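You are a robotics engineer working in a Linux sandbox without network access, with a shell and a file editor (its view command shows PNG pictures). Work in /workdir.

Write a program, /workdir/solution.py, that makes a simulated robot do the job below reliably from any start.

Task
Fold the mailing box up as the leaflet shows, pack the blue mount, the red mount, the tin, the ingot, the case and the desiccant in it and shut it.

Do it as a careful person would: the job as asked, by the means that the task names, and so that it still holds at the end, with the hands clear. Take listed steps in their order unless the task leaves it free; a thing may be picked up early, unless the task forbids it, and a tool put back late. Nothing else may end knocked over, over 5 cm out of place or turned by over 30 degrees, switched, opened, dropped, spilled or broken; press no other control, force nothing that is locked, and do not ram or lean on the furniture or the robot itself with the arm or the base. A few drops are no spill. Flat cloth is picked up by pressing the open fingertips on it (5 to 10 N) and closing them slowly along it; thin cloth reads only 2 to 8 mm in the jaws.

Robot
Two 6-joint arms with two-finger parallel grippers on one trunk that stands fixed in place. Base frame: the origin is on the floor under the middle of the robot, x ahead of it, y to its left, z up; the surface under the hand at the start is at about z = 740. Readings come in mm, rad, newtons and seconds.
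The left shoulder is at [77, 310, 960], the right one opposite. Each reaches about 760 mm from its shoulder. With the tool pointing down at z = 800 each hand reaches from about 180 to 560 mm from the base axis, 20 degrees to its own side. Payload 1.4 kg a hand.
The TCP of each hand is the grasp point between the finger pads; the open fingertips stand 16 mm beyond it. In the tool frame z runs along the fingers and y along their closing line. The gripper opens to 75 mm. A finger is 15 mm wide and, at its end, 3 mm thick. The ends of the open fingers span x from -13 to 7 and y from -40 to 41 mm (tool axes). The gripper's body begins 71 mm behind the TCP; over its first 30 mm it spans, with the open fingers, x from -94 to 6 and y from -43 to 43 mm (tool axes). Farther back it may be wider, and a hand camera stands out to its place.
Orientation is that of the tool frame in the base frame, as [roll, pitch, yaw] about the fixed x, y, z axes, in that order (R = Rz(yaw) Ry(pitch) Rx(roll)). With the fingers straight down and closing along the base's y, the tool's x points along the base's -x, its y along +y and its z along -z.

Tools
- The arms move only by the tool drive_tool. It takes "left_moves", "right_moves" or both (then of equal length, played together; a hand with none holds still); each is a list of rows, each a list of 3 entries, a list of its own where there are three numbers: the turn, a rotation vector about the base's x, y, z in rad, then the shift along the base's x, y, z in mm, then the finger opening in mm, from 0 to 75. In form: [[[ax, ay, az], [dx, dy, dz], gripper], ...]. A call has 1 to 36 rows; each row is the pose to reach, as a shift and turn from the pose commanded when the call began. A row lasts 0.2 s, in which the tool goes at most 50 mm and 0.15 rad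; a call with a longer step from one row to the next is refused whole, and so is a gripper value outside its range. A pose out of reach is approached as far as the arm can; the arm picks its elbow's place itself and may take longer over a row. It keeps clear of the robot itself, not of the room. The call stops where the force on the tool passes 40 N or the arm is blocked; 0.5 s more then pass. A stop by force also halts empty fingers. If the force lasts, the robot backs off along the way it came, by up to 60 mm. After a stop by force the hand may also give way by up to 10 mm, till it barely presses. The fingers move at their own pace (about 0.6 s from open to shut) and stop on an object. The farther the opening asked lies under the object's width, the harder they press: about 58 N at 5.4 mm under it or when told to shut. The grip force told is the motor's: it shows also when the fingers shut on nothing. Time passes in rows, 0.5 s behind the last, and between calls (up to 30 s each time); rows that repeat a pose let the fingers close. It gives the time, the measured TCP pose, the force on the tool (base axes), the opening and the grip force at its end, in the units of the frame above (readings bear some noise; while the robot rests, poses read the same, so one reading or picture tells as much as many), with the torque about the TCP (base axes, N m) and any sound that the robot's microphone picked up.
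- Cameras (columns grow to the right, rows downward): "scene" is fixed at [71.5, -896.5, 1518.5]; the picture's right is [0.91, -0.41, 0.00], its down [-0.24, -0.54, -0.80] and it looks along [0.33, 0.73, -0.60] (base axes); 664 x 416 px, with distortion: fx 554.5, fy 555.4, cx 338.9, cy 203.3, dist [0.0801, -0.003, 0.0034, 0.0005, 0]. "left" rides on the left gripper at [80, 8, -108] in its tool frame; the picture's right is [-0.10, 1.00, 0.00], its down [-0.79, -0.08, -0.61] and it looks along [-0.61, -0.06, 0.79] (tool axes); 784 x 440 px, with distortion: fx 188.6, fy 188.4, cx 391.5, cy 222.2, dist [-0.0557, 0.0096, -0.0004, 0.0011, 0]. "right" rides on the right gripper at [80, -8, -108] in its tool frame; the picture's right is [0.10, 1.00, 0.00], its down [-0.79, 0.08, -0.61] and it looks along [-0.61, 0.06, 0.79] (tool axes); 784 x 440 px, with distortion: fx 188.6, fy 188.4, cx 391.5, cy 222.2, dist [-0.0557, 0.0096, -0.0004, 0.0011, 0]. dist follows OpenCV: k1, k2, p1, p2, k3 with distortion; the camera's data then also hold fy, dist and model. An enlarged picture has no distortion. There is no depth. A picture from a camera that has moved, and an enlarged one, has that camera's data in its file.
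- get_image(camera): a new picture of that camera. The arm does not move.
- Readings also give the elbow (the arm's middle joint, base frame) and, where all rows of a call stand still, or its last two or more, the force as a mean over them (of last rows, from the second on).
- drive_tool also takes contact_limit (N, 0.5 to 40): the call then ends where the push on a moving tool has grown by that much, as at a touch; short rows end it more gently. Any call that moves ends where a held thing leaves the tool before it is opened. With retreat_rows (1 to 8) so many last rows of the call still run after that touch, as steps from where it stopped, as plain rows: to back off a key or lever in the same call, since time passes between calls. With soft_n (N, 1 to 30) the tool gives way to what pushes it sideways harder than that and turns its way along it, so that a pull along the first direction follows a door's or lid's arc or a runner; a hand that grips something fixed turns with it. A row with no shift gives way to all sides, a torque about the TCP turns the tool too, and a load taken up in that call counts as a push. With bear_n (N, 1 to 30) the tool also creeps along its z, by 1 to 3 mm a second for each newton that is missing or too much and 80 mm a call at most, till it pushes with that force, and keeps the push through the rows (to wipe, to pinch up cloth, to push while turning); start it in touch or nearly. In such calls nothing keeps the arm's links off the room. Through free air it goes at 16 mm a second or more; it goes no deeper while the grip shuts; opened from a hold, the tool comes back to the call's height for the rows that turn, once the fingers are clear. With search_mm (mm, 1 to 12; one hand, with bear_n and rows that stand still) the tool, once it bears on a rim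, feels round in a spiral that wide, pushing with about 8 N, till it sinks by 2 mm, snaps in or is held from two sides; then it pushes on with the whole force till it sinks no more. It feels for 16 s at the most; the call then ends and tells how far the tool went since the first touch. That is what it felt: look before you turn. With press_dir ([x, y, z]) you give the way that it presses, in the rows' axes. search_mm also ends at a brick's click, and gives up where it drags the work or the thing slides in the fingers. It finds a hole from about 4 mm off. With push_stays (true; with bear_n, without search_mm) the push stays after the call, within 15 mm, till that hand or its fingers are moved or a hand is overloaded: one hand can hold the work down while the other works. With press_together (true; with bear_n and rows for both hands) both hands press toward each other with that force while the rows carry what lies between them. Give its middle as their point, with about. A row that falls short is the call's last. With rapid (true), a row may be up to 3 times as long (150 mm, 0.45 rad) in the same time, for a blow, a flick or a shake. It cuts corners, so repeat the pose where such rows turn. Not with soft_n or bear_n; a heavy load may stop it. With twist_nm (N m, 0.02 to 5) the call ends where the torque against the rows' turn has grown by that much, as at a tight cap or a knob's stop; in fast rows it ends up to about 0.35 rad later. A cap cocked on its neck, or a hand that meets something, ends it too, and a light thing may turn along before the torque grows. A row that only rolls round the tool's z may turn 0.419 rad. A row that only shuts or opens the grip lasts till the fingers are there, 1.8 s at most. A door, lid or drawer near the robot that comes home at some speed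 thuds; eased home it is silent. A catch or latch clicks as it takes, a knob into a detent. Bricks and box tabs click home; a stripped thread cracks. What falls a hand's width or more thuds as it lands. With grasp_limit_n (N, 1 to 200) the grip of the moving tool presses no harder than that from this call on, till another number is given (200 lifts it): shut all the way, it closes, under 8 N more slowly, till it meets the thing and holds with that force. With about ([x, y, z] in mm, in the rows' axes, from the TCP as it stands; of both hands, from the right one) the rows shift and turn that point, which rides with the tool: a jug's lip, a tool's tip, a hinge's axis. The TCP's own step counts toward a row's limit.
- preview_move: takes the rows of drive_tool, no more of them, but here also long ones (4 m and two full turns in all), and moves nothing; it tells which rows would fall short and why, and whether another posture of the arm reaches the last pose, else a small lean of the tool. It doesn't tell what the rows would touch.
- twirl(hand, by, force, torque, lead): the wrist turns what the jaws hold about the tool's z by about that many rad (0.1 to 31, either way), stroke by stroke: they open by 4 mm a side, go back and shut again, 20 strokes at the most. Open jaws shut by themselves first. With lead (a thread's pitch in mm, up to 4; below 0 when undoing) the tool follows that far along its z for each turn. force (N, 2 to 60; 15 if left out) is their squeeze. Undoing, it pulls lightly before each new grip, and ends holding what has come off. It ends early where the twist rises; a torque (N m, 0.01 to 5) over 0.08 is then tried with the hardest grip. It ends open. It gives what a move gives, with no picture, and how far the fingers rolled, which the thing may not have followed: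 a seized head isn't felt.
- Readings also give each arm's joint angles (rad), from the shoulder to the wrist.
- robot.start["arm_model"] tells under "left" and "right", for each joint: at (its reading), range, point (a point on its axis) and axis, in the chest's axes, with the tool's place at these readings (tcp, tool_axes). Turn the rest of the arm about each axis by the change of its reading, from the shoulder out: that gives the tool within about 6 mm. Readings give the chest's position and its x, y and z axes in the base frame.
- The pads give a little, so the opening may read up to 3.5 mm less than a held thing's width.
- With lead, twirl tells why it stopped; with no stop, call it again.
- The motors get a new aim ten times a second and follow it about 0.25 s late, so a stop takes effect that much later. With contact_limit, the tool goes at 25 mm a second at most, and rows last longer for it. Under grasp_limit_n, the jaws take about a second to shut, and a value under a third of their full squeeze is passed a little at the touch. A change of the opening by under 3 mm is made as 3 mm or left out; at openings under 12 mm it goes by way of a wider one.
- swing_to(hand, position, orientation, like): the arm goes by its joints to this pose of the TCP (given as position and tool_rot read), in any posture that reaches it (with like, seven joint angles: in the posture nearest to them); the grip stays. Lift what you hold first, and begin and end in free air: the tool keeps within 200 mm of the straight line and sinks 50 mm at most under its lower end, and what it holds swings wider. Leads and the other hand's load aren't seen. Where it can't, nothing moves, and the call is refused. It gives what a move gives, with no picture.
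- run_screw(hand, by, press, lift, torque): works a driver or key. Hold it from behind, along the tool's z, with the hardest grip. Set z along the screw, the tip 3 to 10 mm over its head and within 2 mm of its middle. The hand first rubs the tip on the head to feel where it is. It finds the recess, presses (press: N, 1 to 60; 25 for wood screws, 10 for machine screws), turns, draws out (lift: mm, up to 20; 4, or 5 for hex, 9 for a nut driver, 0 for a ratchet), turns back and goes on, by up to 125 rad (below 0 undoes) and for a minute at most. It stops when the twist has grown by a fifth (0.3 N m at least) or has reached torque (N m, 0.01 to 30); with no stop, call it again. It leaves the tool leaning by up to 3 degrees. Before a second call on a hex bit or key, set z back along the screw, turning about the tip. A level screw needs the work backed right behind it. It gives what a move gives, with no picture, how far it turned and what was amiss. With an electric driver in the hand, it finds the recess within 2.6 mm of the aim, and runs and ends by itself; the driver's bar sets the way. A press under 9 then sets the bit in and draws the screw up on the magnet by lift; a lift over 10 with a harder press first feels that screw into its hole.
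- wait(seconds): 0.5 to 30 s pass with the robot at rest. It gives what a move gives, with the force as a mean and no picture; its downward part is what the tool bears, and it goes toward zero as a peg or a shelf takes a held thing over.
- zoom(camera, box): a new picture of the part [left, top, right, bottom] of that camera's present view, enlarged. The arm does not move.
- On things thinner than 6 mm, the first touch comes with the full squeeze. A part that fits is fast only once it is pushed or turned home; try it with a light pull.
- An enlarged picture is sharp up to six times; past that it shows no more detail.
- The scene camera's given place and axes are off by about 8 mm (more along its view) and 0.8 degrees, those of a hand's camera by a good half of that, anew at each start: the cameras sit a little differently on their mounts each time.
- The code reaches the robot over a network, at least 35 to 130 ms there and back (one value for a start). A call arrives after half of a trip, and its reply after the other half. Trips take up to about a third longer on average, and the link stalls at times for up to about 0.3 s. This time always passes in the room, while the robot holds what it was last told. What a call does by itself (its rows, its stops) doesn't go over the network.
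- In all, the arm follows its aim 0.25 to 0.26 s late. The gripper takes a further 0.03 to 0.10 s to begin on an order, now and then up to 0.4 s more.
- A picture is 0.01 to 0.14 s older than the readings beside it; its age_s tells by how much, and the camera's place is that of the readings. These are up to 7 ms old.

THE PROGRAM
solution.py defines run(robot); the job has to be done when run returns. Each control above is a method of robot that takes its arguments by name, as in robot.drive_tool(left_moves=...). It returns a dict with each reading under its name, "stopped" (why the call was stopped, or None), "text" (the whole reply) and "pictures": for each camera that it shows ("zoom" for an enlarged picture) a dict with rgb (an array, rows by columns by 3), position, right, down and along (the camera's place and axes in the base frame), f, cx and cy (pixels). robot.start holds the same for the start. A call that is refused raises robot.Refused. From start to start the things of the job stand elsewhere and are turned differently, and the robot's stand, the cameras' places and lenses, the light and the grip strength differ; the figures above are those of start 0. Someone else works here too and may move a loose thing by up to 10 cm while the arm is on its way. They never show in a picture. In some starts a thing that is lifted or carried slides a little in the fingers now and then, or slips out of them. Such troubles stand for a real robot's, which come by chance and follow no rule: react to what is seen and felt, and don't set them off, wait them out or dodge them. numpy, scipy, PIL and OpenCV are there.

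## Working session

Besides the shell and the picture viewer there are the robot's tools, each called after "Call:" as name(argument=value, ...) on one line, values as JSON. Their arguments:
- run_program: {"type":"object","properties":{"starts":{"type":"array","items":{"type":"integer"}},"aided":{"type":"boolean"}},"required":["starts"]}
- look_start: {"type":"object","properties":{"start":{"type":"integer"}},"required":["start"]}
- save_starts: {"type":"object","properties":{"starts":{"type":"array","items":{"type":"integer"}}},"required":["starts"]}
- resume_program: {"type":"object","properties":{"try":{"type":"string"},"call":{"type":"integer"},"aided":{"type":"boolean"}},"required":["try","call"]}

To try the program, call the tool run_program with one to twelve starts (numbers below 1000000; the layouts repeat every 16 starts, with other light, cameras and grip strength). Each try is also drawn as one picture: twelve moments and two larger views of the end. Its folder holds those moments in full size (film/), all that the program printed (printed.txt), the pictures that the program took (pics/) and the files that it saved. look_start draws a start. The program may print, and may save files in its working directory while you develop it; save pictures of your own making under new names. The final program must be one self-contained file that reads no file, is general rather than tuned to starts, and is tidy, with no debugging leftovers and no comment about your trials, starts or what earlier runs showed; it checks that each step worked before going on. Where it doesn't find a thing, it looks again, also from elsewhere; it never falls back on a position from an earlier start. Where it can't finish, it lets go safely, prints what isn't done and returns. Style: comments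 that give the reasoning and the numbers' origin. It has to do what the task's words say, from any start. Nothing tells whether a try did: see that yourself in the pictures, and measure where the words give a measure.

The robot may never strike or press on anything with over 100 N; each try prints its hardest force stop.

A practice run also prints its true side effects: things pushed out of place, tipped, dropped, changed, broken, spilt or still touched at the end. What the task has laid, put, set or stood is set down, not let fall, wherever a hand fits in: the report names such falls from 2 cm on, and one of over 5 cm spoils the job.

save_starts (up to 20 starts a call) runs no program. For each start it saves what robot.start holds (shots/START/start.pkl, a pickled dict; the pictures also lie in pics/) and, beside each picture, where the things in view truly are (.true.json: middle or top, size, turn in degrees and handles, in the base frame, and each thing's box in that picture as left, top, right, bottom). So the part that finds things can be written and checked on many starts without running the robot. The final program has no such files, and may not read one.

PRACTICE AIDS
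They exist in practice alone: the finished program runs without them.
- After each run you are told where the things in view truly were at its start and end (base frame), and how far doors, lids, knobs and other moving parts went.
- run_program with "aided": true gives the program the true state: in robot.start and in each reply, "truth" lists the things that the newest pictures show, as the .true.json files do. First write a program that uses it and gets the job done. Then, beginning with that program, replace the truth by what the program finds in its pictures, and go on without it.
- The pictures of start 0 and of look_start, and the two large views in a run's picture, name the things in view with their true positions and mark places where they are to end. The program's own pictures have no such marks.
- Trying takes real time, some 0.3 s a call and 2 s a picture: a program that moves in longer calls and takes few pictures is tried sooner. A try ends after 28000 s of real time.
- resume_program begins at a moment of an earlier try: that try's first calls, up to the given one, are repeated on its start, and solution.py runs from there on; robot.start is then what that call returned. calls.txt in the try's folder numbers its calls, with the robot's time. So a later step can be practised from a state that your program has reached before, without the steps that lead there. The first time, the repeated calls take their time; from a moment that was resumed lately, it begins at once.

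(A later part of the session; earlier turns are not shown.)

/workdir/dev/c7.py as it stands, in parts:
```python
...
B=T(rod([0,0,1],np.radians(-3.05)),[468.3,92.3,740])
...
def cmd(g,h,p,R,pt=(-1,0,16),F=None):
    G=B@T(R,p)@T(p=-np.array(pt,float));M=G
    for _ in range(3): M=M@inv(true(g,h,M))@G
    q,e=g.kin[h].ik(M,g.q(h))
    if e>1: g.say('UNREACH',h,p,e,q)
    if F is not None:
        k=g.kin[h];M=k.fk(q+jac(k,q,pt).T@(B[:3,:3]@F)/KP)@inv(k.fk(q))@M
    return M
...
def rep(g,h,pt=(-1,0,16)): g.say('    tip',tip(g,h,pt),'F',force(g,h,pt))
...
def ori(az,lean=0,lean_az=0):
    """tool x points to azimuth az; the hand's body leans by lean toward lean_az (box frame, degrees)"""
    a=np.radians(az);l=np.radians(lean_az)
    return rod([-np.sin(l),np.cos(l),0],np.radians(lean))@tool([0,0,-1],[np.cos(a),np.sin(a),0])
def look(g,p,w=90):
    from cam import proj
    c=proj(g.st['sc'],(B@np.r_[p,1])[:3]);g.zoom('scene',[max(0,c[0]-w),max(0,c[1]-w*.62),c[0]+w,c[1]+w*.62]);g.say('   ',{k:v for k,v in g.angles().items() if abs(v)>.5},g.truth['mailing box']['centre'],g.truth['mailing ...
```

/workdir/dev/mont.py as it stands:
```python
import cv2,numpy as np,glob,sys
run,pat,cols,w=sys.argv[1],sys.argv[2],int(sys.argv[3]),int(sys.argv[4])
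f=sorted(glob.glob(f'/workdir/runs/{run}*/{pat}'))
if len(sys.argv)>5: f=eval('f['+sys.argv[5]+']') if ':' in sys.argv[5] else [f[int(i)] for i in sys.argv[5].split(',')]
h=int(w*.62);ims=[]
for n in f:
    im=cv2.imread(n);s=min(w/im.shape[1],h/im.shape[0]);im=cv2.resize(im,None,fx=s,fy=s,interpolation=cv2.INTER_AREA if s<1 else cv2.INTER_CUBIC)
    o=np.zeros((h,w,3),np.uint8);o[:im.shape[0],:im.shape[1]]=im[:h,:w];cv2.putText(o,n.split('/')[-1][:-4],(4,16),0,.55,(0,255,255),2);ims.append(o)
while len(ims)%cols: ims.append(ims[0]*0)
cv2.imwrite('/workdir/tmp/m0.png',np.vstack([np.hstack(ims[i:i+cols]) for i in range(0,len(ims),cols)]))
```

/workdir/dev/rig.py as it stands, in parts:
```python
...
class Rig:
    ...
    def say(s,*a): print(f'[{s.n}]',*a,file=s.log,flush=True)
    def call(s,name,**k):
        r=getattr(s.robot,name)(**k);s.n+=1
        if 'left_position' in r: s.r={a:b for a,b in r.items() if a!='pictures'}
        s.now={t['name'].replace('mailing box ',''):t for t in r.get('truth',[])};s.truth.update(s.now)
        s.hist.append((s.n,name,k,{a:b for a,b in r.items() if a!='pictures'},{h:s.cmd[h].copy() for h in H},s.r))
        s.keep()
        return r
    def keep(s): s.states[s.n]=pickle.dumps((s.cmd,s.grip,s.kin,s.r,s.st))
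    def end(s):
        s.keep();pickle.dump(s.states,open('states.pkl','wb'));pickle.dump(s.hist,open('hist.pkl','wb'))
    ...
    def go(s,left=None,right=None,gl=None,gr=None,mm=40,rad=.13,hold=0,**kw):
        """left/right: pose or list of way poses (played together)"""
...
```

Call:
run_program(starts=[7], aided=true)

```text
start 7: the program ran to its end; ended at 50 s after 23 calls; force stops 0; side effects: rt box is still touched; picture: runs/018_start7/film.png
truly, at the start (base frame, mm): mailing box middle [468.0, 92.0, 741.0], turned -3.0 degrees; blue mount middle [373.0, -186.0, 749.0], turned -61.0 degrees; mailing box inside top [468.0, 94.0, 743.0], turned -3.0 degrees; red mount middle [502.0, -272.0, 749.0], turned -158.0 degrees; tin middle [481.0, -377.0, 750.0], turned 49.0 degrees; ingot middle [696.0, -197.0, 748.0], turned -62.0 degrees; case middle [607.0, -236.0, 749.0], turned 175.0 degrees; desiccant middle [401.0, -302.0, 751.0], turned 25.0 degrees; mailing box left front ear middle [342.0, -14.0, 741.0], turned to -0.0 degrees (shut 90.0, open 0.0); mailing box left side middle [348.0, 99.0, 741.0], turned to 0.0 degrees (shut 90.0, open 0.0); mailing box left back ear middle [354.0, 209.0, 741.0], turned to 0.0 degrees (shut 90.0, open 0.0); mailing box front wall middle [463.0, -18.0, 741.0], turned to -0.0 degrees (shut 90.0, open 0.0); mailing box wall top middle [461.0, -45.0, 741.0], turned to -0.0 degrees (shut 90.0, open 0.0); mailing box inner wall middle [460.0, -72.0, 741.0], turned to 0.0 degrees (shut 90.0, open 0.0); mailing box back wall middle [474.0, 203.0, 741.0], turned to -0.0 degrees (shut 90.0, open 0.0); mailing box left lid wing middle [369.0, 317.0, 741.0], turned to 0.0 degrees (shut 90.0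, open 0.0)
truly, at the end (base frame, mm): mailing box middle [424.0, 96.0, 742.0], turned -3.0 degrees; blue mount middle [373.0, -186.0, 749.0], turned -61.0 degrees; mailing box inside top [424.0, 98.0, 743.0], turned -3.0 degrees; red mount middle [502.0, -272.0, 749.0], turned -158.0 degrees; tin middle [481.0, -377.0, 750.0], turned 49.0 degrees; ingot middle [696.0, -197.0, 748.0], turned -62.0 degrees; case middle [607.0, -236.0, 749.0], turned 175.0 degrees; desiccant middle [401.0, -302.0, 751.0], turned 25.0 degrees; mailing box left front ear middle [298.0, -10.0, 742.0], turned to 1.1 degrees (shut 90.0, open 0.0); mailing box left back ear middle [309.0, 212.0, 742.0], turned to 0.0 degrees (shut 90.0, open 0.0); mailing box left side middle [303.0, 102.0, 742.0], turned to 0.6 degrees (shut 90.0, open 0.0); mailing box front wall middle [418.0, -14.0, 742.0], turned to 0.9 degrees (shut 90.0, open 0.0); mailing box wall top middle [417.0, -42.0, 742.0], turned to -0.0 degrees (shut 90.0, open 0.0); mailing box inner wall middle [416.0, -69.0, 743.0], turned to -0.0 degrees (shut 90.0, open 0.0); mailing box back wall middle [429.0, 207.0, 742.0], turned to -0.3 degrees (shut 90.0, open 0.0); mailing box left lid wing middle [324.0, 321.0, 742.0], turned to 0.1 degrees (shut 90.0, open 0.0)
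truly, parts that move: mailing box left front ear turns from 90 (shut) to 0 (open) degrees: -0 at the start, -0 to 6.8 on the way, 1.1 at the end; mailing box left side turns from 90 (shut) to 0 (open) degrees: 0 at the start, 0 to 11.1 on the way, 0.6 at the end; mailing box left back ear turns from 90 (shut) to 0 (open) degrees: 0 at the start, 0 to 0.1 on the way, 0 at the end; mailing box front wall turns from 90 (shut) to 0 (open) degrees: -0 at the start, -0 to 7.9 on the way, 0.9 at the end; mailing box wall top turns from 90 (shut) to 0 (open) degrees: -0 at the start, -0 to -0 on the way, -0 at the end; mailing box inner wall turns from 90 (shut) to 0 (open) degrees: 0 at the start, 0 to 0 on the way, -0 at the end; mailing box back wall turns from 90 (shut) to 0 (open) degrees: -0 at the start, -1.5 to -0 on the way, -0.3 at the end; mailing box left lid wing turns from 90 (shut) to 0 (open) degrees: 0 at the start, 0 to 0.1 on the way, 0.1 at the end
```

```bash
cd /workdir; cat runs/018*/log.txt | grep -v '] go' | cut -c1-200; python3 dev/mont.py 018 'pics/*zoom.png' 4 400 :12
```

```text
[7]     {} [423.0, 98.0, 741.0] -2.0
[11]     tip [-77.8 -79.1  -5. ] F [ -1.1  -5.6 -12.6]
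[12]     tip [-143.3   58.8    0.5] F [1.2 0.1 0.2]
[13]     {} [423.0, 97.0, 741.0] -2.0
[14]     tip [-143.4   57.7   10.7] F [0.9 0.2 5. ]
[15]     {'left front ear': 1.4, 'left side': 7.1, 'front wall': 2.0, 'back wall': -1.4} [423.0, 96.0, 744.0] -2.0
[16]     tip [-141.7   58.    20.5] F [1.3 0.3 6.1]
[17]     {'left front ear': 4.6, 'left side': 9.6, 'front wall': 5.4, 'back wall': -1.4} [423.0, 96.0, 749.0] -3.0
[18]     tip [-141.    57.4   27.2] F [2.2 0.9 7.4]
[19]     {'left front ear': 6.8, 'left side': 11.1, 'front wall': 7.9, 'back wall': -1.5} [424.0, 95.0, 753.0] -3.0
[21]     {'left front ear': 1.2, 'left side': 0.7, 'front wall': 0.9} [424.0, 96.0, 742.0] -3.0
[23]     {'left front ear': 1.1, 'left side': 0.6, 'front wall': 0.9} [424.0, 96.0, 742.0] -3.0
```

View /workdir/tmp/m0.png

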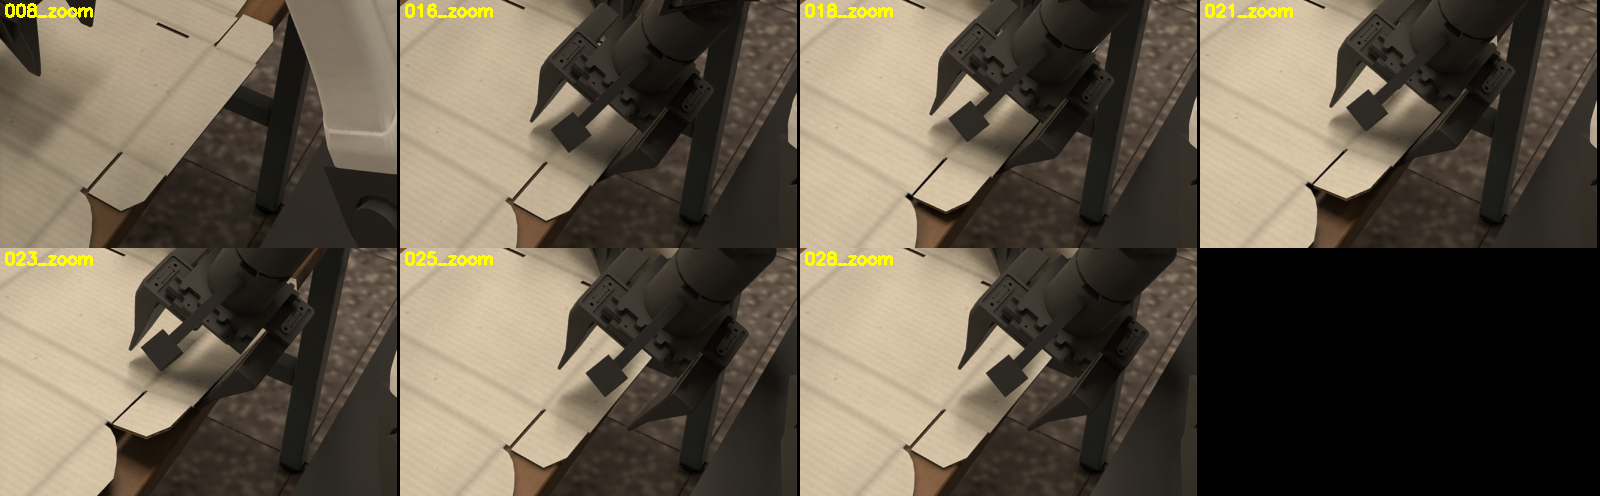

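```bash
cd /workdir; cat > dev/exp.py <<'E'
from c7 import *
import c7
def run(robot):
    g=Rig(robot,('018',4))
    try: main(g,robot)
    except Short: pass
    finally: g.end()
def setB(g):
    t=g.truth['mailing box'];c7.B[:]=T(rod([0,0,1],np.radians(t['yaw'])),[*t['centre'][:2],740]);g.st['B']=c7.B.copy()
def main(g,robot):
    R=ori(180)
    g.go(left=cmd(g,'left',[-93,70,3],R,F=[-4,0,-8]),mm=10,rad=.03)
    g.go(left=cmd(g,'left',[-93,70,3],R,F=[0,0,-3]),mm=10,rad=.03)
    g.go(left=cmd(g,'left',[-93,70,80],R));look(g,[-190,0,0]);setB(g)
    v=0;L=48.5;P=10;o=75;d=20
    def inner(R,o): return (-1,np.sign(R[0,1])*o/2,16)
    R=ori(90,25,180);u=-96.5+d
    g.go(left=cmd(g,'left',[u,v,60],R,inner(R,o)))
    g.go(left=cmd(g,'left',[u,v,3],R,inner(R,o),F=[0,0,-2]),mm=10)
    g.go(left=cmd(g,'left',[u,v,3],R,inner(R,o),F=[0,0,-P]),mm=10,rad=.03);rep(g,'left',inner(R,o))
    for k in range(8):
        o-=3;r=g.go(left=cmd(g,'left',[u,v,3],R,inner(R,o),F=[0,0,-P]),gl=o,hold=1);g.say('   grip',r['left_grip_force'],r['left_opening'])
        if r['left_grip_force']>6: break
    look(g,[-120,0,0])
    for ph in (20,15,10,5,0,-5):
        R=ori(90,ph,180)
        r=g.go(left=cmd(g,'left',[u,v,3],R,inner(R,o),F=[0,0,-P]),mm=10,rad=.03);g.say('   grip',ph,r['left_grip_force'],r['left_opening'],r['left_torque']);look(g,[-120,0,0])
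        if r['left_grip_force']<8:
            o-=3;r=g.go(left=cmd(g,'left',[u,v,3],R,inner(R,o),F=[0,0,-P]),gl=o,hold=1);g.say('   step',r['left_grip_force'],r['left_opening'])
    g.st.update(o=o,u=u);g.keep()
    g.go(left=cmd(g,'left',[u,v,3],R,inner(R,75),F=[0,0,-P]),gl=75,hold=3);look(g,[-120,0,0])
    g.go(left=T(p=[-10,0,80])@g.cmd['left']);look(g,[-120,0,0])
    g.call('wait',seconds=20);look(g,[-120,0,0])
E
```

```text
(no output)
```

Call:
resume_program(try="018_start7", call=4, aided=true)

```text
start 7: the program ran to its end; ended at 61 s after 37 calls; force stops 0; side effects: none; picture: runs/019_start7/film.png
truly, at the start (base frame, mm): mailing box middle [468.0, 92.0, 741.0], turned -3.0 degrees; blue mount middle [373.0, -186.0, 749.0], turned -61.0 degrees; mailing box inside top [468.0, 94.0, 743.0], turned -3.0 degrees; red mount middle [502.0, -272.0, 749.0], turned -158.0 degrees; tin middle [481.0, -377.0, 750.0], turned 49.0 degrees; ingot middle [696.0, -197.0, 748.0], turned -62.0 degrees; case middle [607.0, -236.0, 749.0], turned 175.0 degrees; desiccant middle [401.0, -302.0, 751.0], turned 25.0 degrees; mailing box left front ear middle [342.0, -14.0, 741.0], turned to -0.0 degrees (shut 90.0, open 0.0); mailing box left side middle [348.0, 99.0, 741.0], turned to 0.0 degrees (shut 90.0, open 0.0); mailing box left back ear middle [354.0, 209.0, 741.0], turned to 0.0 degrees (shut 90.0, open 0.0); mailing box front wall middle [463.0, -18.0, 741.0], turned to -0.0 degrees (shut 90.0, open 0.0); mailing box wall top middle [461.0, -45.0, 741.0], turned to -0.0 degrees (shut 90.0, open 0.0); mailing box inner wall middle [460.0, -72.0, 741.0], turned to 0.0 degrees (shut 90.0, open 0.0); mailing box back wall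 middle [474.0, 203.0, 741.0], turned to -0.0 degrees (shut 90.0, open 0.0); mailing box left lid wing middle [369.0, 317.0, 741.0], turned to 0.0 degrees (shut 90.0, open 0.0)
truly, at the end (base frame, mm): mailing box middle [412.0, 98.0, 741.0], turned -2.0 degrees; blue mount middle [373.0, -186.0, 749.0], turned -61.0 degrees; mailing box inside top [413.0, 100.0, 743.0], turned -2.0 degrees; red mount middle [502.0, -272.0, 749.0], turned -158.0 degrees; tin middle [481.0, -377.0, 750.0], turned 49.0 degrees; ingot middle [696.0, -197.0, 748.0], turned -62.0 degrees; case middle [607.0, -236.0, 749.0], turned 175.0 degrees; desiccant middle [401.0, -302.0, 751.0], turned 25.0 degrees; mailing box left side middle [293.0, 102.0, 749.0], turned to 17.1 degrees (shut 90.0, open 0.0); mailing box left back ear middle [297.0, 212.0, 749.0], turned to 0.1 degrees (shut 90.0, open 0.0); mailing box left front ear middle [289.0, -10.0, 749.0], turned to 0.0 degrees (shut 90.0, open 0.0); mailing box back wall middle [416.0, 209.0, 742.0], turned to 0.0 degrees (shut 90.0, open 0.0); mailing box front wall middle [409.0, -13.0, 742.0], turned to 0.2 degrees (shut 90.0, open 0.0); mailing box wall top middle [408.0, -40.0, 742.0], turned to -0.0 degrees (shut 90.0, open 0.0); mailing box left lid wing middle [309.0, 321.0, 742.0], turned to 0.1 degrees (shut 90.0, open 0.0); mailing box inner wall middle [407.0, -67.0, 742.0], turned to -0.0 degrees (shut 90.0, open 0.0)
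truly, parts that move: mailing box left front ear turns from 90 (shut) to 0 (open) degrees: -0 at the start, -0 to -0 on the way, 0 at the end; mailing box left side turns from 90 (shut) to 0 (open) degrees: 0 at the start, 0 to 41.8 on the way, 17.1 at the end; mailing box left back ear turns from 90 (shut) to 0 (open) degrees: 0 at the start, 0 to 0.1 on the way, 0.1 at the end; mailing box front wall turns from 90 (shut) to 0 (open) degrees: -0 at the start, -0 to 0.3 on the way, 0.2 at the end; mailing box wall top turns from 90 (shut) to 0 (open) degrees: -0 at the start, -0 to -0 on the way, -0 at the end; mailing box inner wall turns from 90 (shut) to 0 (open) degrees: 0 at the start, 0 to 0 on the way, -0 at the end; mailing box back wall turns from 90 (shut) to 0 (open) degrees: -0 at the start, -0 to 0.1 on the way, 0 at the end; mailing box left lid wing turns from 90 (shut) to 0 (open) degrees: 0 at the start, 0 to 0.1 on the way, 0.1 at the end
```

```bash
cd /workdir; cat runs/019*/log.txt | grep -v '] go' | cut -c1-200; python3 dev/mont.py 019 'pics/*zoom.png' 4 400 :12
```

```text
[8]     {} [406.0, 99.0, 741.0] -3.0
[11]     tip [-80.    2.6   2.3] F [-0.3 -0.1 -9.1]
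[12]    grip 1.6 72.2
[13]    grip 1.3 69.5
[14]    grip 1.6 65.6
[15]    grip 1.2 62.9
[16]    grip 0.8 60.2
[17]    grip 6.8 58.3
[18]     {'left side': 0.6} [406.0, 98.0, 741.0] -2.0
[19]    grip 20 5.5 58.1 [-0.16, -0.75, 0.01]
[20]     {'left side': 7.0} [406.0, 98.0, 741.0] -2.0
[21]    step 15.0 57.0
[22]    grip 15 10.4 56.1 [-0.1, -0.71, 0.0]
[23]     {'left side': 14.8} [406.0, 98.0, 741.0] -2.0
[24]    grip 10 7.6 55.6 [-0.06, -0.59, -0.05]
[25]     {'left side': 21.7} [406.0, 98.0, 741.0] -2.0
[26]    step 9.7 52.4
[27]    grip 5 6.6 51.7 [-0.14, -0.58, -0.06]
[28]     {'left side': 29.3} [407.0, 98.0, 741.0] -2.0
[29]    step 7.9 49.1
[30]    grip 0 4.1 48.5 [-0.09, -0.66, 0.01]
[31]     {'left side': 37.2} [408.0, 98.0, 741.0] -2.0
[32]    step 4.3 45.4
[33]    grip -5 1.8 44.9 [-0.05, -0.51, -0.04]
[34]     {'left side': 41.8} [410.0, 98.0, 741.0] -2.0
[35]    step 3.5 42.5
[37]     {'left side': 17.1} [413.0, 98.0, 741.0] -2.0
[39]     {'left side': 17.1} [412.0, 98.0, 741.0] -2.0
[41]     {'left side': 17.1} [412.0, 98.0, 741.0] -2.0
```

View /workdir/tmp/m0.png

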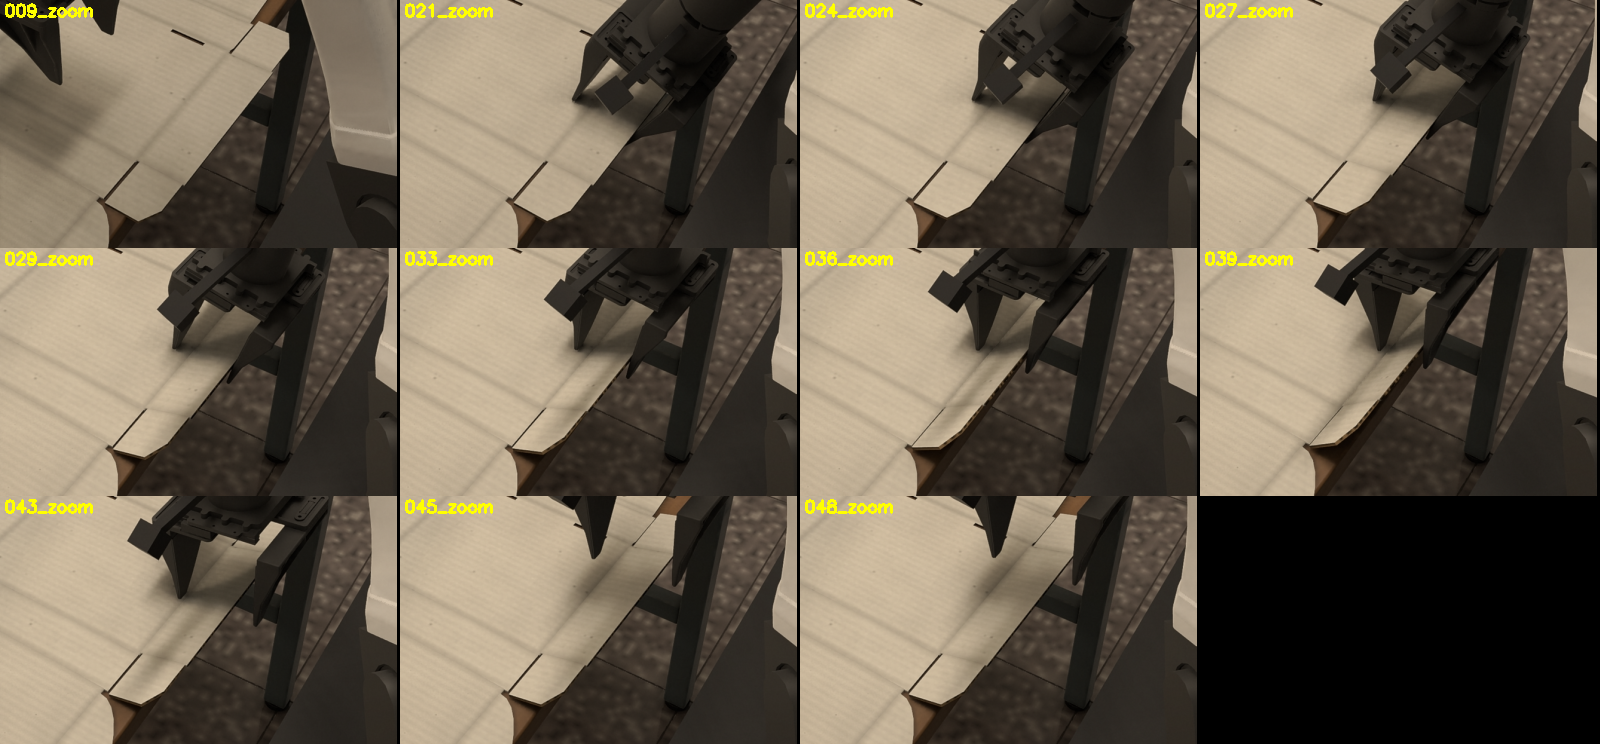

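```bash
cd /workdir; cat > dev/exp.py <<'E'
from c7 import *
import c7
def run(robot):
    g=Rig(robot,('019',35));c7.B[:]=g.st['B']
    try: main(g,robot)
    except Short: pass
    finally: g.end()
def setB(g):
    t=g.truth['mailing box'];c7.B[:]=T(rod([0,0,1],np.radians(t['yaw'])),[*t['centre'][:2],740]);g.st['B']=c7.B.copy()
def main(g,robot):
    v=0;L=48.5;P=10;o=42;u=-78
    def inner(R,o): return (-1,np.sign(R[0,1])*o/2,16)
    for o in (39,36,33,30,25,20,12):
        R=ori(90,0,180)
        r=g.go(left=cmd(g,'left',[u,v,3],R,inner(R,o),F=[0,0,-6]),gl=o,hold=1);g.say('   grip',r['left_grip_force'],r['left_opening']);look(g,[-120,0,0])
    def rel():
        r=g.go(gl=50,hold=2);look(g,[-120,0,0])
    rel();setB(g)
    for ph in (0,10,20,28):
        R=ori(90,0,0);g.go(left=cmd(g,'left',[-96.5,v,20],R));g.go(gl=0,hold=3);look(g,[-120,0,0])
        t=np.radians(ph);R=ori(90,ph,0)
        r=g.go(left=cmd(g,'left',[-96.5+18*np.sin(t),v,1.5+18*np.cos(t)],R,F=[0,0,-2]),rad=.06);look(g,[-120,0,0]);g.say('  ',r['left_torque'],r['left_opening'])
        r=g.go(gl=75,hold=3);look(g,[-120,0,0]);setB(g)
E
```

```text
(no output)
```

Call:
resume_program(try="019_start7", call=35, aided=true)

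```text
start 7: the program ran to its end; ended at 73 s after 41 calls; force stops 0; side effects: rt box left side is still touched; picture: runs/020_start7/film.png
truly, at the start (base frame, mm): mailing box middle [468.0, 92.0, 741.0], turned -3.0 degrees; blue mount middle [373.0, -186.0, 749.0], turned -61.0 degrees; mailing box inside top [468.0, 94.0, 743.0], turned -3.0 degrees; red mount middle [502.0, -272.0, 749.0], turned -158.0 degrees; tin middle [481.0, -377.0, 750.0], turned 49.0 degrees; ingot middle [696.0, -197.0, 748.0], turned -62.0 degrees; case middle [607.0, -236.0, 749.0], turned 175.0 degrees; desiccant middle [401.0, -302.0, 751.0], turned 25.0 degrees; mailing box left front ear middle [342.0, -14.0, 741.0], turned to -0.0 degrees (shut 90.0, open 0.0); mailing box left side middle [348.0, 99.0, 741.0], turned to 0.0 degrees (shut 90.0, open 0.0); mailing box left back ear middle [354.0, 209.0, 741.0], turned to 0.0 degrees (shut 90.0, open 0.0); mailing box front wall middle [463.0, -18.0, 741.0], turned to -0.0 degrees (shut 90.0, open 0.0); mailing box wall top middle [461.0, -45.0, 741.0], turned to -0.0 degrees (shut 90.0, open 0.0); mailing box inner wall middle [460.0, -72.0, 741.0], turned to 0.0 degrees (shut 90.0, open 0.0); mailing box back wall middle [474.0, 203.0, 741.0], turned to -0.0 degrees (shut 90.0, open 0.0); mailing box left lid wing middle [369.0, 317.0, 741.0], turned to 0.0 degrees (shut 90.0, open 0.0)
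truly, at the end (base frame, mm): mailing box middle [522.0, 92.0, 741.0], turned 4.0 degrees; blue mount middle [373.0, -186.0, 749.0], turned -61.0 degrees; mailing box inside top [522.0, 93.0, 743.0], turned 4.0 degrees; red mount middle [502.0, -272.0, 749.0], turned -158.0 degrees; tin middle [481.0, -377.0, 750.0], turned 49.0 degrees; ingot middle [696.0, -197.0, 748.0], turned -62.0 degrees; case middle [607.0, -236.0, 749.0], turned 175.0 degrees; desiccant middle [401.0, -302.0, 751.0], turned 25.0 degrees; mailing box left side middle [433.0, 86.0, 764.0], turned to 108.8 degrees (shut 90.0, open 0.0); mailing box left back ear middle [425.0, 195.0, 764.0], turned to 0.1 degrees (shut 90.0, open 0.0); mailing box left front ear middle [441.0, -27.0, 764.0], turned to 0.0 degrees (shut 90.0, open 0.0); mailing box back wall middle [514.0, 202.0, 741.0], turned to 0.0 degrees (shut 90.0, open 0.0); mailing box front wall middle [529.0, -19.0, 742.0], turned to 0.1 degrees (shut 90.0, open 0.0); mailing box wall top middle [531.0, -46.0, 742.0], turned to -0.0 degrees (shut 90.0, open 0.0); mailing box inner wall middle [533.0, -73.0, 742.0], turned to -0.0 degrees (shut 90.0, open 0.0); mailing box right side middle [642.0, 100.0, 742.0], turned to 0.5 degrees (shut 90.0, open 0.0)
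truly, parts that move: mailing box left front ear turns from 90 (shut) to 0 (open) degrees: -0 at the start, -0 to -0 on the way, 0 at the end; mailing box left side turns from 90 (shut) to 0 (open) degrees: 0 at the start, 0 to 109.2 on the way, 108.8 at the end; mailing box left back ear turns from 90 (shut) to 0 (open) degrees: 0 at the start, 0 to 0.1 on the way, 0.1 at the end; mailing box front wall turns from 90 (shut) to 0 (open) degrees: -0 at the start, -0 to 1 on the way, 0.1 at the end; mailing box wall top turns from 90 (shut) to 0 (open) degrees: -0 at the start, -0.1 to -0 on the way, -0 at the end; mailing box inner wall turns from 90 (shut) to 0 (open) degrees: 0 at the start, 0 to 0 on the way, -0 at the end; mailing box back wall turns from 90 (shut) to 0 (open) degrees: -0 at the start, -0.1 to 2.7 on the way, 0 at the end; mailing box left lid wing turns from 90 (shut) to 0 (open) degrees: 0 at the start, 0 to 1.1 on the way, 1.1 at the end
```

```bash
cd /workdir; cat runs/020*/log.txt | grep -v '] go' | cut -c1-200; python3 dev/mont.py 020 'pics/*zoom.png' 4 400 4:20
```

```text
[36]    grip 4.7 39.4
[37]     {'left side': 36.2} [413.0, 98.0, 741.0] -2.0
[38]    grip 11.2 38.6
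[39]     {'left side': 36.6} [413.0, 98.0, 741.0] -2.0
[40]    grip 11.4 34.7
[41]     {'left side': 39.2} [415.0, 98.0, 741.0] -2.0
[42]    grip 16.8 31.3
[43]     {'left side': 42.4} [415.0, 98.0, 741.0] -2.0
[44]    grip 6.3 21.6
[45]     {'left side': 53.1} [416.0, 98.0, 742.0] -2.0
[46]    grip 15.8 13.3
[47]     {'left side': 60.1} [426.0, 96.0, 741.0] -2.0
[48]    grip 31.9 16.2
[49]     {'left side': 49.9} [433.0, 95.0, 741.0] -2.0
[51]     {'left side': 9.4, 'back wall': 2.7, 'front wall': 1.0, 'left lid wing': 1.1} [439.0, 95.0, 757.0] -1.0
[54]     {'left side': 56.9, 'front wall': 0.7, 'left lid wing': 1.1} [466.0, 96.0, 741.0] 1.0
[56]     {'left side': 57.0, 'front wall': 0.7, 'left lid wing': 1.1} [466.0, 96.0, 741.0] 1.0
[56]    [-0.2, -0.55, 0.13] 7.3
[58]     {'left side': 26.8, 'front wall': 0.6, 'left lid wing': 1.1} [471.0, 96.0, 741.0] 1.0
[61]     {'left side': 82.4, 'left lid wing': 1.1} [498.0, 98.0, 741.0] 3.0
[63]     {'left side': 93.1, 'right side': 0.6} [498.0, 98.0, 741.0] 3.0
[63]    [-0.02, -0.48, 0.2] 2.0
[65]     {'left side': 45.3, 'left lid wing': 1.1} [506.0, 98.0, 741.0] 3.0
[68]     {'left side': 89.5, 'right side': 0.6} [508.0, 94.0, 741.0] 3.0
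[70]     {'left side': 109.2, 'right side': 0.6} [508.0, 94.0, 742.0] 3.0
[70]    [-0.17, -0.14, 0.07] 2.0
[72]     {'left side': 54.5, 'left lid wing': 1.1} [520.0, 97.0, 741.0] 4.0
[75]     {'left side': 90.5} [518.0, 96.0, 742.0] 5.0
[75] UNREACH left [np.float64(-88.04951186985397), 0, np.float64(17.393056671460684)] 94.87330823151619 [ 0.5  1.3  0.6  1.5  1.3 -1.1]
[76] SHORT 
left hand out of reach, approached as far as the arm can: row 8 (row 8: joint 4 at its end (1 is at the shoulder); short by 5.0 mm and 0.087 rad)
right_position: [316.5, -284.8, 951.5]
right_tool_rot: [3.135, 0.004, 3.14]
right_contact_force: [0.1, 
```

View /workdir/tmp/m0.png

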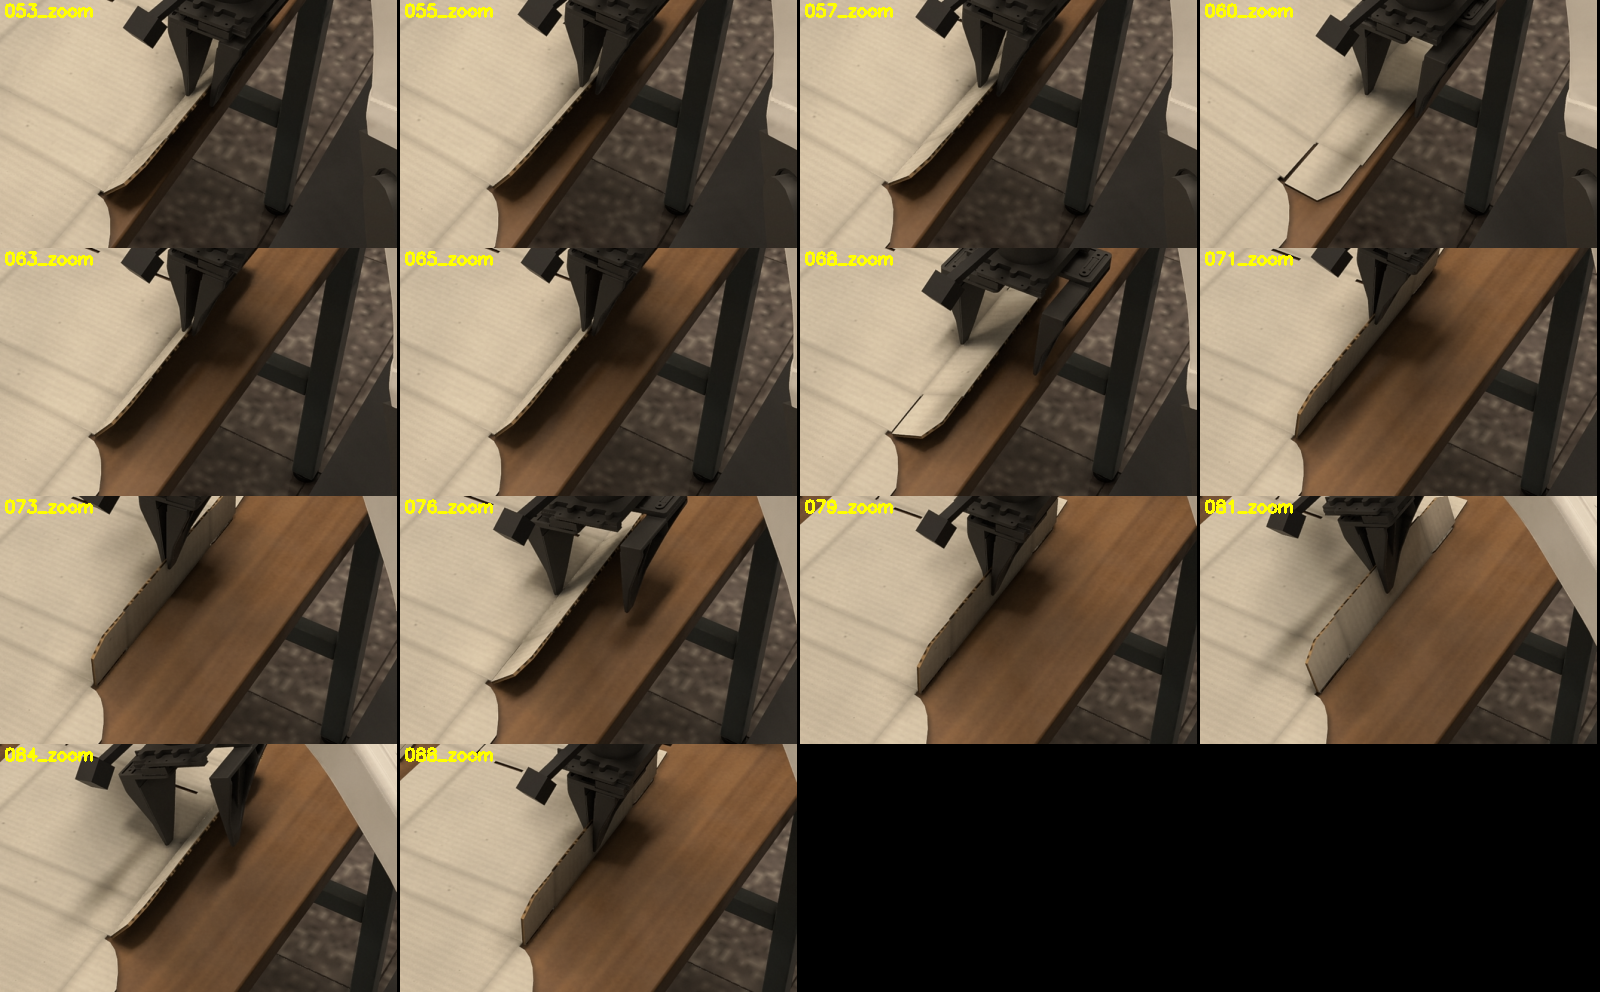

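```bash
cd /workdir; cat > dev/exp.py <<'E'
from c7 import *
import c7
def run(robot):
    g=Rig(robot,('020',70));c7.B[:]=g.st['B']
    try: main(g,robot)
    except Short: pass
    finally: g.end()
def setB(g):
    t=g.truth['mailing box'];c7.B[:]=T(rod([0,0,1],np.radians(t['yaw'])),[*t['centre'][:2],740]);g.st['B']=c7.B.copy()
def main(g,robot):
    v=0
    g.call('wait',seconds=30);g.call('wait',seconds=30);look(g,[-120,0,0])
    r=g.go(gl=75,hold=3);look(g,[-120,0,0]);setB(g)
    g.call('wait',seconds=30);look(g,[-120,0,0])
    # drag back toward the robot by the pinched side, overfolded
    g.go(left=cmd(g,'left',[-110,v,25],ori(90,0,0)));g.go(gl=0,hold=3);look(g,[-120,0,0]);setB(g)
    g.go(left=cmd(g,'left',[-190,v,25],ori(90,0,0)),mm=10);look(g,[-190,0,0]);setB(g)
    r=g.go(gl=75,hold=3);look(g,[-120,0,0]);setB(g)
    g.go(left=T(p=[0,0,70])@g.cmd['left'])
    # right holds the base, left pushes the side flat
    Rr=ori(165,30,-90);H0=np.array([10,-30,3.]);Rl=ori(150,20,150)
    g.go(left=cmd(g,'left',[-150,40,90],Rl),right=cmd(g,'right',H0+[0,-100,100],Rr),gr=0,gl=0)
    g.go(left=cmd(g,'left',[-145,10,20],Rl),right=cmd(g,'right',H0+[0,0,30],Rr))
    g.go(right=cmd(g,'right',H0,Rr,F=[0,0,-2]),mm=15);g.go(right=cmd(g,'right',H0,Rr,F=[0,0,-25]),mm=10,rad=.03)
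    for th in (60,80,100,120,140,160,175):
        t=np.radians(th);e=np.array([-np.cos(t),0,np.sin(t)]);n=np.array([np.sin(t),0,np.cos(t)])
        g.go(left=cmd(g,'left',np.array([-96.5,10,1.5])+36*e-4*n,Rl,F=(1+th/18)*n),mm=6,rad=.03);rep(g,'left');look(g,[-90,0,0])
    g.go(left=cmd(g,'left',[-60,10,4],Rl,F=[0,0,-20]),mm=6,rad=.03);look(g,[-90,0,0])
    g.go(left=cmd(g,'left',[-70,10,30],Rl));g.go(left=cmd(g,'left',[-130,10,60],Rl));look(g,[-90,0,0])
    g.call('wait',seconds=30);look(g,[-120,0,0])
E
```

```text
(no output)
```

Call:
resume_program(try="020_start7", call=70, aided=true)

```text
start 7: the program ran to its end; ended at 172 s after 17 calls; force stops 0; side effects: none; picture: runs/021_start7/film.png
truly, at the start (base frame, mm): mailing box middle [468.0, 92.0, 741.0], turned -3.0 degrees; blue mount middle [373.0, -186.0, 749.0], turned -61.0 degrees; mailing box inside top [468.0, 94.0, 743.0], turned -3.0 degrees; red mount middle [502.0, -272.0, 749.0], turned -158.0 degrees; tin middle [481.0, -377.0, 750.0], turned 49.0 degrees; ingot middle [696.0, -197.0, 748.0], turned -62.0 degrees; case middle [607.0, -236.0, 749.0], turned 175.0 degrees; desiccant middle [401.0, -302.0, 751.0], turned 25.0 degrees; mailing box left front ear middle [342.0, -14.0, 741.0], turned to -0.0 degrees (shut 90.0, open 0.0); mailing box left side middle [348.0, 99.0, 741.0], turned to 0.0 degrees (shut 90.0, open 0.0); mailing box left back ear middle [354.0, 209.0, 741.0], turned to 0.0 degrees (shut 90.0, open 0.0); mailing box front wall middle [463.0, -18.0, 741.0], turned to -0.0 degrees (shut 90.0, open 0.0); mailing box wall top middle [461.0, -45.0, 741.0], turned to -0.0 degrees (shut 90.0, open 0.0); mailing box inner wall middle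 [460.0, -72.0, 741.0], turned to 0.0 degrees (shut 90.0, open 0.0); mailing box back wall middle [474.0, 203.0, 741.0], turned to -0.0 degrees (shut 90.0, open 0.0); mailing box left lid wing middle [369.0, 317.0, 741.0], turned to 0.0 degrees (shut 90.0, open 0.0)
truly, at the end (base frame, mm): mailing box middle [416.0, 87.0, 742.0], turned 3.0 degrees; mailing box inside top [416.0, 89.0, 743.0], turned 3.0 degrees; red mount middle [502.0, -272.0, 749.0], turned -158.0 degrees; tin middle [481.0, -377.0, 750.0], turned 49.0 degrees; ingot middle [696.0, -197.0, 748.0], turned -62.0 degrees; case middle [607.0, -236.0, 749.0], turned 175.0 degrees; desiccant middle [401.0, -302.0, 751.0], turned 25.0 degrees; mailing box left side middle [309.0, 82.0, 763.0], turned to 64.3 degrees (shut 90.0, open 0.0); mailing box front wall middle [422.0, -23.0, 742.0], turned to 0.1 degrees (shut 90.0, open 0.0); mailing box wall top middle [424.0, -51.0, 742.0], turned to -0.1 degrees (shut 90.0, open 0.0); mailing box left back ear middle [303.0, 192.0, 763.0], turned to 0.1 degrees (shut 90.0, open 0.0); mailing box inner wall middle [425.0, -77.0, 742.0], turned to -0.0 degrees (shut 90.0, open 0.0); mailing box left front ear middle [315.0, -31.0, 763.0], turned to 0.0 degrees (shut 90.0, open 0.0); mailing box right front ear middle [542.0, -18.0, 742.0], turned to 0.3 degrees (shut 90.0, open 0.0); mailing box right side middle [537.0, 94.0, 742.0], turned to 0.5 degrees (shut 90.0, open 0.0); mailing box back wall middle [410.0, 198.0, 742.0], turned to -0.1 degrees (shut 90.0, open 0.0)
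truly, parts that move: mailing box left front ear turns from 90 (shut) to 0 (open) degrees: -0 at the start, -0 to -0 on the way, 0 at the end; mailing box left side turns from 90 (shut) to 0 (open) degrees: 0 at the start, 0 to 109.4 on the way, 64.3 at the end; mailing box left back ear turns from 90 (shut) to 0 (open) degrees: 0 at the start, 0 to 0.1 on the way, 0.1 at the end; mailing box front wall turns from 90 (shut) to 0 (open) degrees: -0 at the start, -0 to 1 on the way, 0.1 at the end; mailing box wall top turns from 90 (shut) to 0 (open) degrees: -0 at the start, -0.1 to -0 on the way, -0.1 at the end; mailing box inner wall turns from 90 (shut) to 0 (open) degrees: 0 at the start, 0 to 0 on the way, -0 at the end; mailing box back wall turns from 90 (shut) to 0 (open) degrees: -0 at the start, -0.1 to 2.7 on the way, -0.1 at the end; mailing box left lid wing turns from 90 (shut) to 0 (open) degrees: 0 at the start, 0 to 1.1 on the way, 1 at the end
```

```bash
cd /workdir; cat runs/021*/log.txt | grep -v '] go' | cut -c1-200; python3 dev/mont.py 021 'pics/*zoom.png' 4 400 4:20
```

```text
[73]     {'left side': 109.4} [508.0, 94.0, 741.0] 3.0
[75]     {'left side': 64.3, 'left lid wing': 1.0} [516.0, 97.0, 741.0] 3.0
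[77]     {'left side': 64.3, 'left lid wing': 1.0} [516.0, 97.0, 741.0] 4.0
[80]     {'left side': 90.4} [505.0, 94.0, 741.0] 3.0
[82]     {'left side': 90.3} [415.0, 87.0, 742.0] 3.0
[84]     {'left side': 64.3, 'left lid wing': 1.0} [416.0, 87.0, 742.0] 3.0
[87] SHORT 
left hand out of reach, approached as far as the arm can: row 3 (row 3: the arm would meet the robot's body; short by 7.0 mm and 0.0 rad)
right_position: [425.7, 26.0, 809.5]
right_tool_rot: [2.63, -0.086, 3.014]
right_contact_force: [-6.4, -4.8, 1.
```

View /workdir/tmp/m0.png

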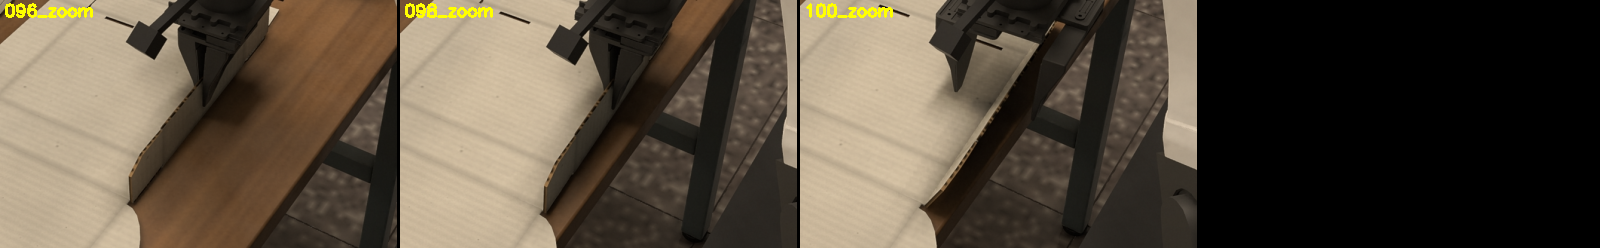

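```bash
cd /workdir; cat > dev/exp.py <<'E'
from c7 import *
import c7
def run(robot):
    g=Rig(robot,('021',85));c7.B[:]=g.st['B']
    try: main(g,robot)
    except Short: pass
    finally: g.end()
def setB(g):
    t=g.truth['mailing box'];c7.B[:]=T(rod([0,0,1],np.radians(t['yaw'])),[*t['centre'][:2],740]);g.st['B']=c7.B.copy()
def main(g,robot):
    setB(g)
    Rr=ori(165,35,-90);H0=np.array([20,-50,3.]);Rl=ori(110,15,110);v=25
    g.go(left=cmd(g,'left',[-140,40,90],Rl),right=cmd(g,'right',H0+[0,-100,100],Rr),gr=0,gl=0)
    g.go(left=cmd(g,'left',[-138,v,20],Rl),right=cmd(g,'right',H0+[0,0,30],Rr))
    g.go(right=cmd(g,'right',H0,Rr,F=[0,0,-2]),mm=15);g.go(right=cmd(g,'right',H0,Rr,F=[0,0,-30]),mm=10,rad=.03)
    for th in (70,90,110,130,150,170):
        t=np.radians(th);e=np.array([-np.cos(t),0,np.sin(t)]);n=np.array([np.sin(t),0,np.cos(t)])
        g.go(left=cmd(g,'left',np.array([-96.5,v,1.5])+33*e-4*n,Rl,F=((th-60)/12)*n),mm=6,rad=.03);rep(g,'left');look(g,[-90,0,0])
    g.go(left=cmd(g,'left',[-63,v,4],Rl,F=[0,0,-20]),mm=6,rad=.03);look(g,[-90,0,0])
    g.go(left=cmd(g,'left',[-70,v,30],Rl));g.go(left=cmd(g,'left',[-130,v,60],Rl));look(g,[-90,0,0])
    g.call('wait',seconds=30);look(g,[-120,0,0])
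E
```

```text
(no output)
```

Call:
resume_program(try="021_start7", call=85, aided=true)

```text
start 7: the program ran to its end; ended at 222 s after 23 calls; force stops 0; side effects: rt box is still touched; picture: runs/022_start7/film.png
truly, at the start (base frame, mm): mailing box middle [468.0, 92.0, 741.0], turned -3.0 degrees; blue mount middle [373.0, -186.0, 749.0], turned -61.0 degrees; mailing box inside top [468.0, 94.0, 743.0], turned -3.0 degrees; red mount middle [502.0, -272.0, 749.0], turned -158.0 degrees; tin middle [481.0, -377.0, 750.0], turned 49.0 degrees; ingot middle [696.0, -197.0, 748.0], turned -62.0 degrees; case middle [607.0, -236.0, 749.0], turned 175.0 degrees; desiccant middle [401.0, -302.0, 751.0], turned 25.0 degrees; mailing box left front ear middle [342.0, -14.0, 741.0], turned to -0.0 degrees (shut 90.0, open 0.0); mailing box left side middle [348.0, 99.0, 741.0], turned to 0.0 degrees (shut 90.0, open 0.0); mailing box left back ear middle [354.0, 209.0, 741.0], turned to 0.0 degrees (shut 90.0, open 0.0); mailing box front wall middle [463.0, -18.0, 741.0], turned to -0.0 degrees (shut 90.0, open 0.0); mailing box wall top middle [461.0, -45.0, 741.0], turned to -0.0 degrees (shut 90.0, open 0.0); mailing box inner wall middle [460.0, -72.0, 741.0], turned to 0.0 degrees (shut 90.0, open 0.0); mailing box back wall middle [474.0, 203.0, 741.0], turned to -0.0 degrees (shut 90.0, open 0.0); mailing box left lid wing middle [369.0, 317.0, 741.0], turned to 0.0 degrees (shut 90.0, open 0.0)
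truly, at the end (base frame, mm): mailing box middle [416.0, 87.0, 741.0], turned 3.0 degrees; mailing box inside top [416.0, 89.0, 743.0], turned 3.0 degrees; ingot middle [696.0, -197.0, 748.0], turned -62.0 degrees; case middle [607.0, -236.0, 749.0], turned 175.0 degrees; mailing box front wall middle [422.0, -23.0, 742.0], turned to 0.1 degrees (shut 90.0, open 0.0); mailing box left side middle [317.0, 82.0, 766.0], turned to 83.7 degrees (shut 90.0, open 0.0); mailing box wall top middle [424.0, -51.0, 742.0], turned to -0.1 degrees (shut 90.0, open 0.0); mailing box left back ear middle [305.0, 191.0, 765.0], turned to -14.4 degrees (shut 90.0, open 0.0); mailing box inner wall middle [425.0, -77.0, 742.0], turned to -0.0 degrees (shut 90.0, open 0.0); mailing box right front ear middle [543.0, -18.0, 742.0], turned to 0.3 degrees (shut 90.0, open 0.0); mailing box right side middle [537.0, 94.0, 742.0], turned to 0.5 degrees (shut 90.0, open 0.0); mailing box back wall middle [410.0, 198.0, 742.0], turned to 0.1 degrees (shut 90.0, open 0.0); mailing box left lid wing middle [294.0, 301.0, 742.0], turned to 1.0 degrees (shut 90.0, open 0.0); mailing box right back ear middle [531.0, 204.0, 742.0], turned to 0.1 degrees (shut 90.0, open 0.0); mailing box lid middle [405.0, 303.0, 742.0], turned to -0.1 degrees (shut 90.0, open 0.0); mailing box right lid wing middle [515.0, 312.0, 742.0], turned to 0.2 degrees (shut 90.0, open 0.0)
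truly, parts that move: mailing box left front ear turns from 90 (shut) to 0 (open) degrees: -0 at the start, -33.6 to -0 on the way, -14.4 at the end; mailing box left side turns from 90 (shut) to 0 (open) degrees: 0 at the start, 0 to 148.5 on the way, 83.7 at the end; mailing box left back ear turns from 90 (shut) to 0 (open) degrees: 0 at the start, -33.5 to 0.1 on the way, -14.4 at the end; mailing box front wall turns from 90 (shut) to 0 (open) degrees: -0 at the start, -0 to 0.1 on the way, 0.1 at the end; mailing box wall top turns from 90 (shut) to 0 (open) degrees: -0 at the start, -0.1 to -0 on the way, -0.1 at the end; mailing box inner wall turns from 90 (shut) to 0 (open) degrees: 0 at the start, 0 to 0 on the way, -0 at the end; mailing box back wall turns from 90 (shut) to 0 (open) degrees: -0 at the start, -0.1 to 0.2 on the way, 0.1 at the end; mailing box left lid wing turns from 90 (shut) to 0 (open) degrees: 0 at the start, 0 to 1 on the way, 1 at the end
```

```bash
cd /workdir; cat runs/022*/log.txt | grep -v '] go' | cut -c1-200; python3 dev/mont.py 022 'pics/*zoom.png' 3 400 :9
```

```text
[90]     tip [-117.    23.9   23.1] F [0.7 1.7 7.4]
[91]     {'left side': 79.3} [416.0, 87.0, 741.0] 3.0
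[92]     tip [-102.5   24.    26.6] F [1.8 1.6 7.6]
[93]     {'left side': 94.9} [416.0, 87.0, 741.0] 3.0
[94]     tip [-91.8  24.2  25.7] F [3.2 1.6 6.4]
[95]     {'left side': 106.9} [416.0, 87.0, 741.0] 3.0
[96]     tip [-83.2  24.5  21.5] F [4.1 1.5 3.3]
[97]     {'left side': 127.7} [416.0, 87.0, 741.0] 3.0
[98]     tip [-80.3  24.8  18.5] F [ 4.8  0.8 -4.8]
[99]     {'left side': 136.8, 'left back ear': -4.2, 'left front ear': -4.2} [416.0, 87.0, 741.0] 3.0
[100]     tip [-79.2  24.8  16.3] F [  3.8  -0.2 -14.4]
[101]     {'left side': 142.3, 'left back ear': -16.2, 'left front ear': -16.2} [416.0, 87.0, 741.0] 3.0
[103]     {'left side': 148.5, 'left back ear': -33.5, 'left front ear': -33.6} [416.0, 87.0, 741.0] 3.0
[106]     {'left side': 83.8, 'left back ear': -14.4, 'left front ear': -14.4} [416.0, 87.0, 741.0] 3.0
[108]     {'left side': 83.7, 'left back ear': -14.4, 'left front ear': -14.4} [416.0, 87.0, 741.0] 3.0
```

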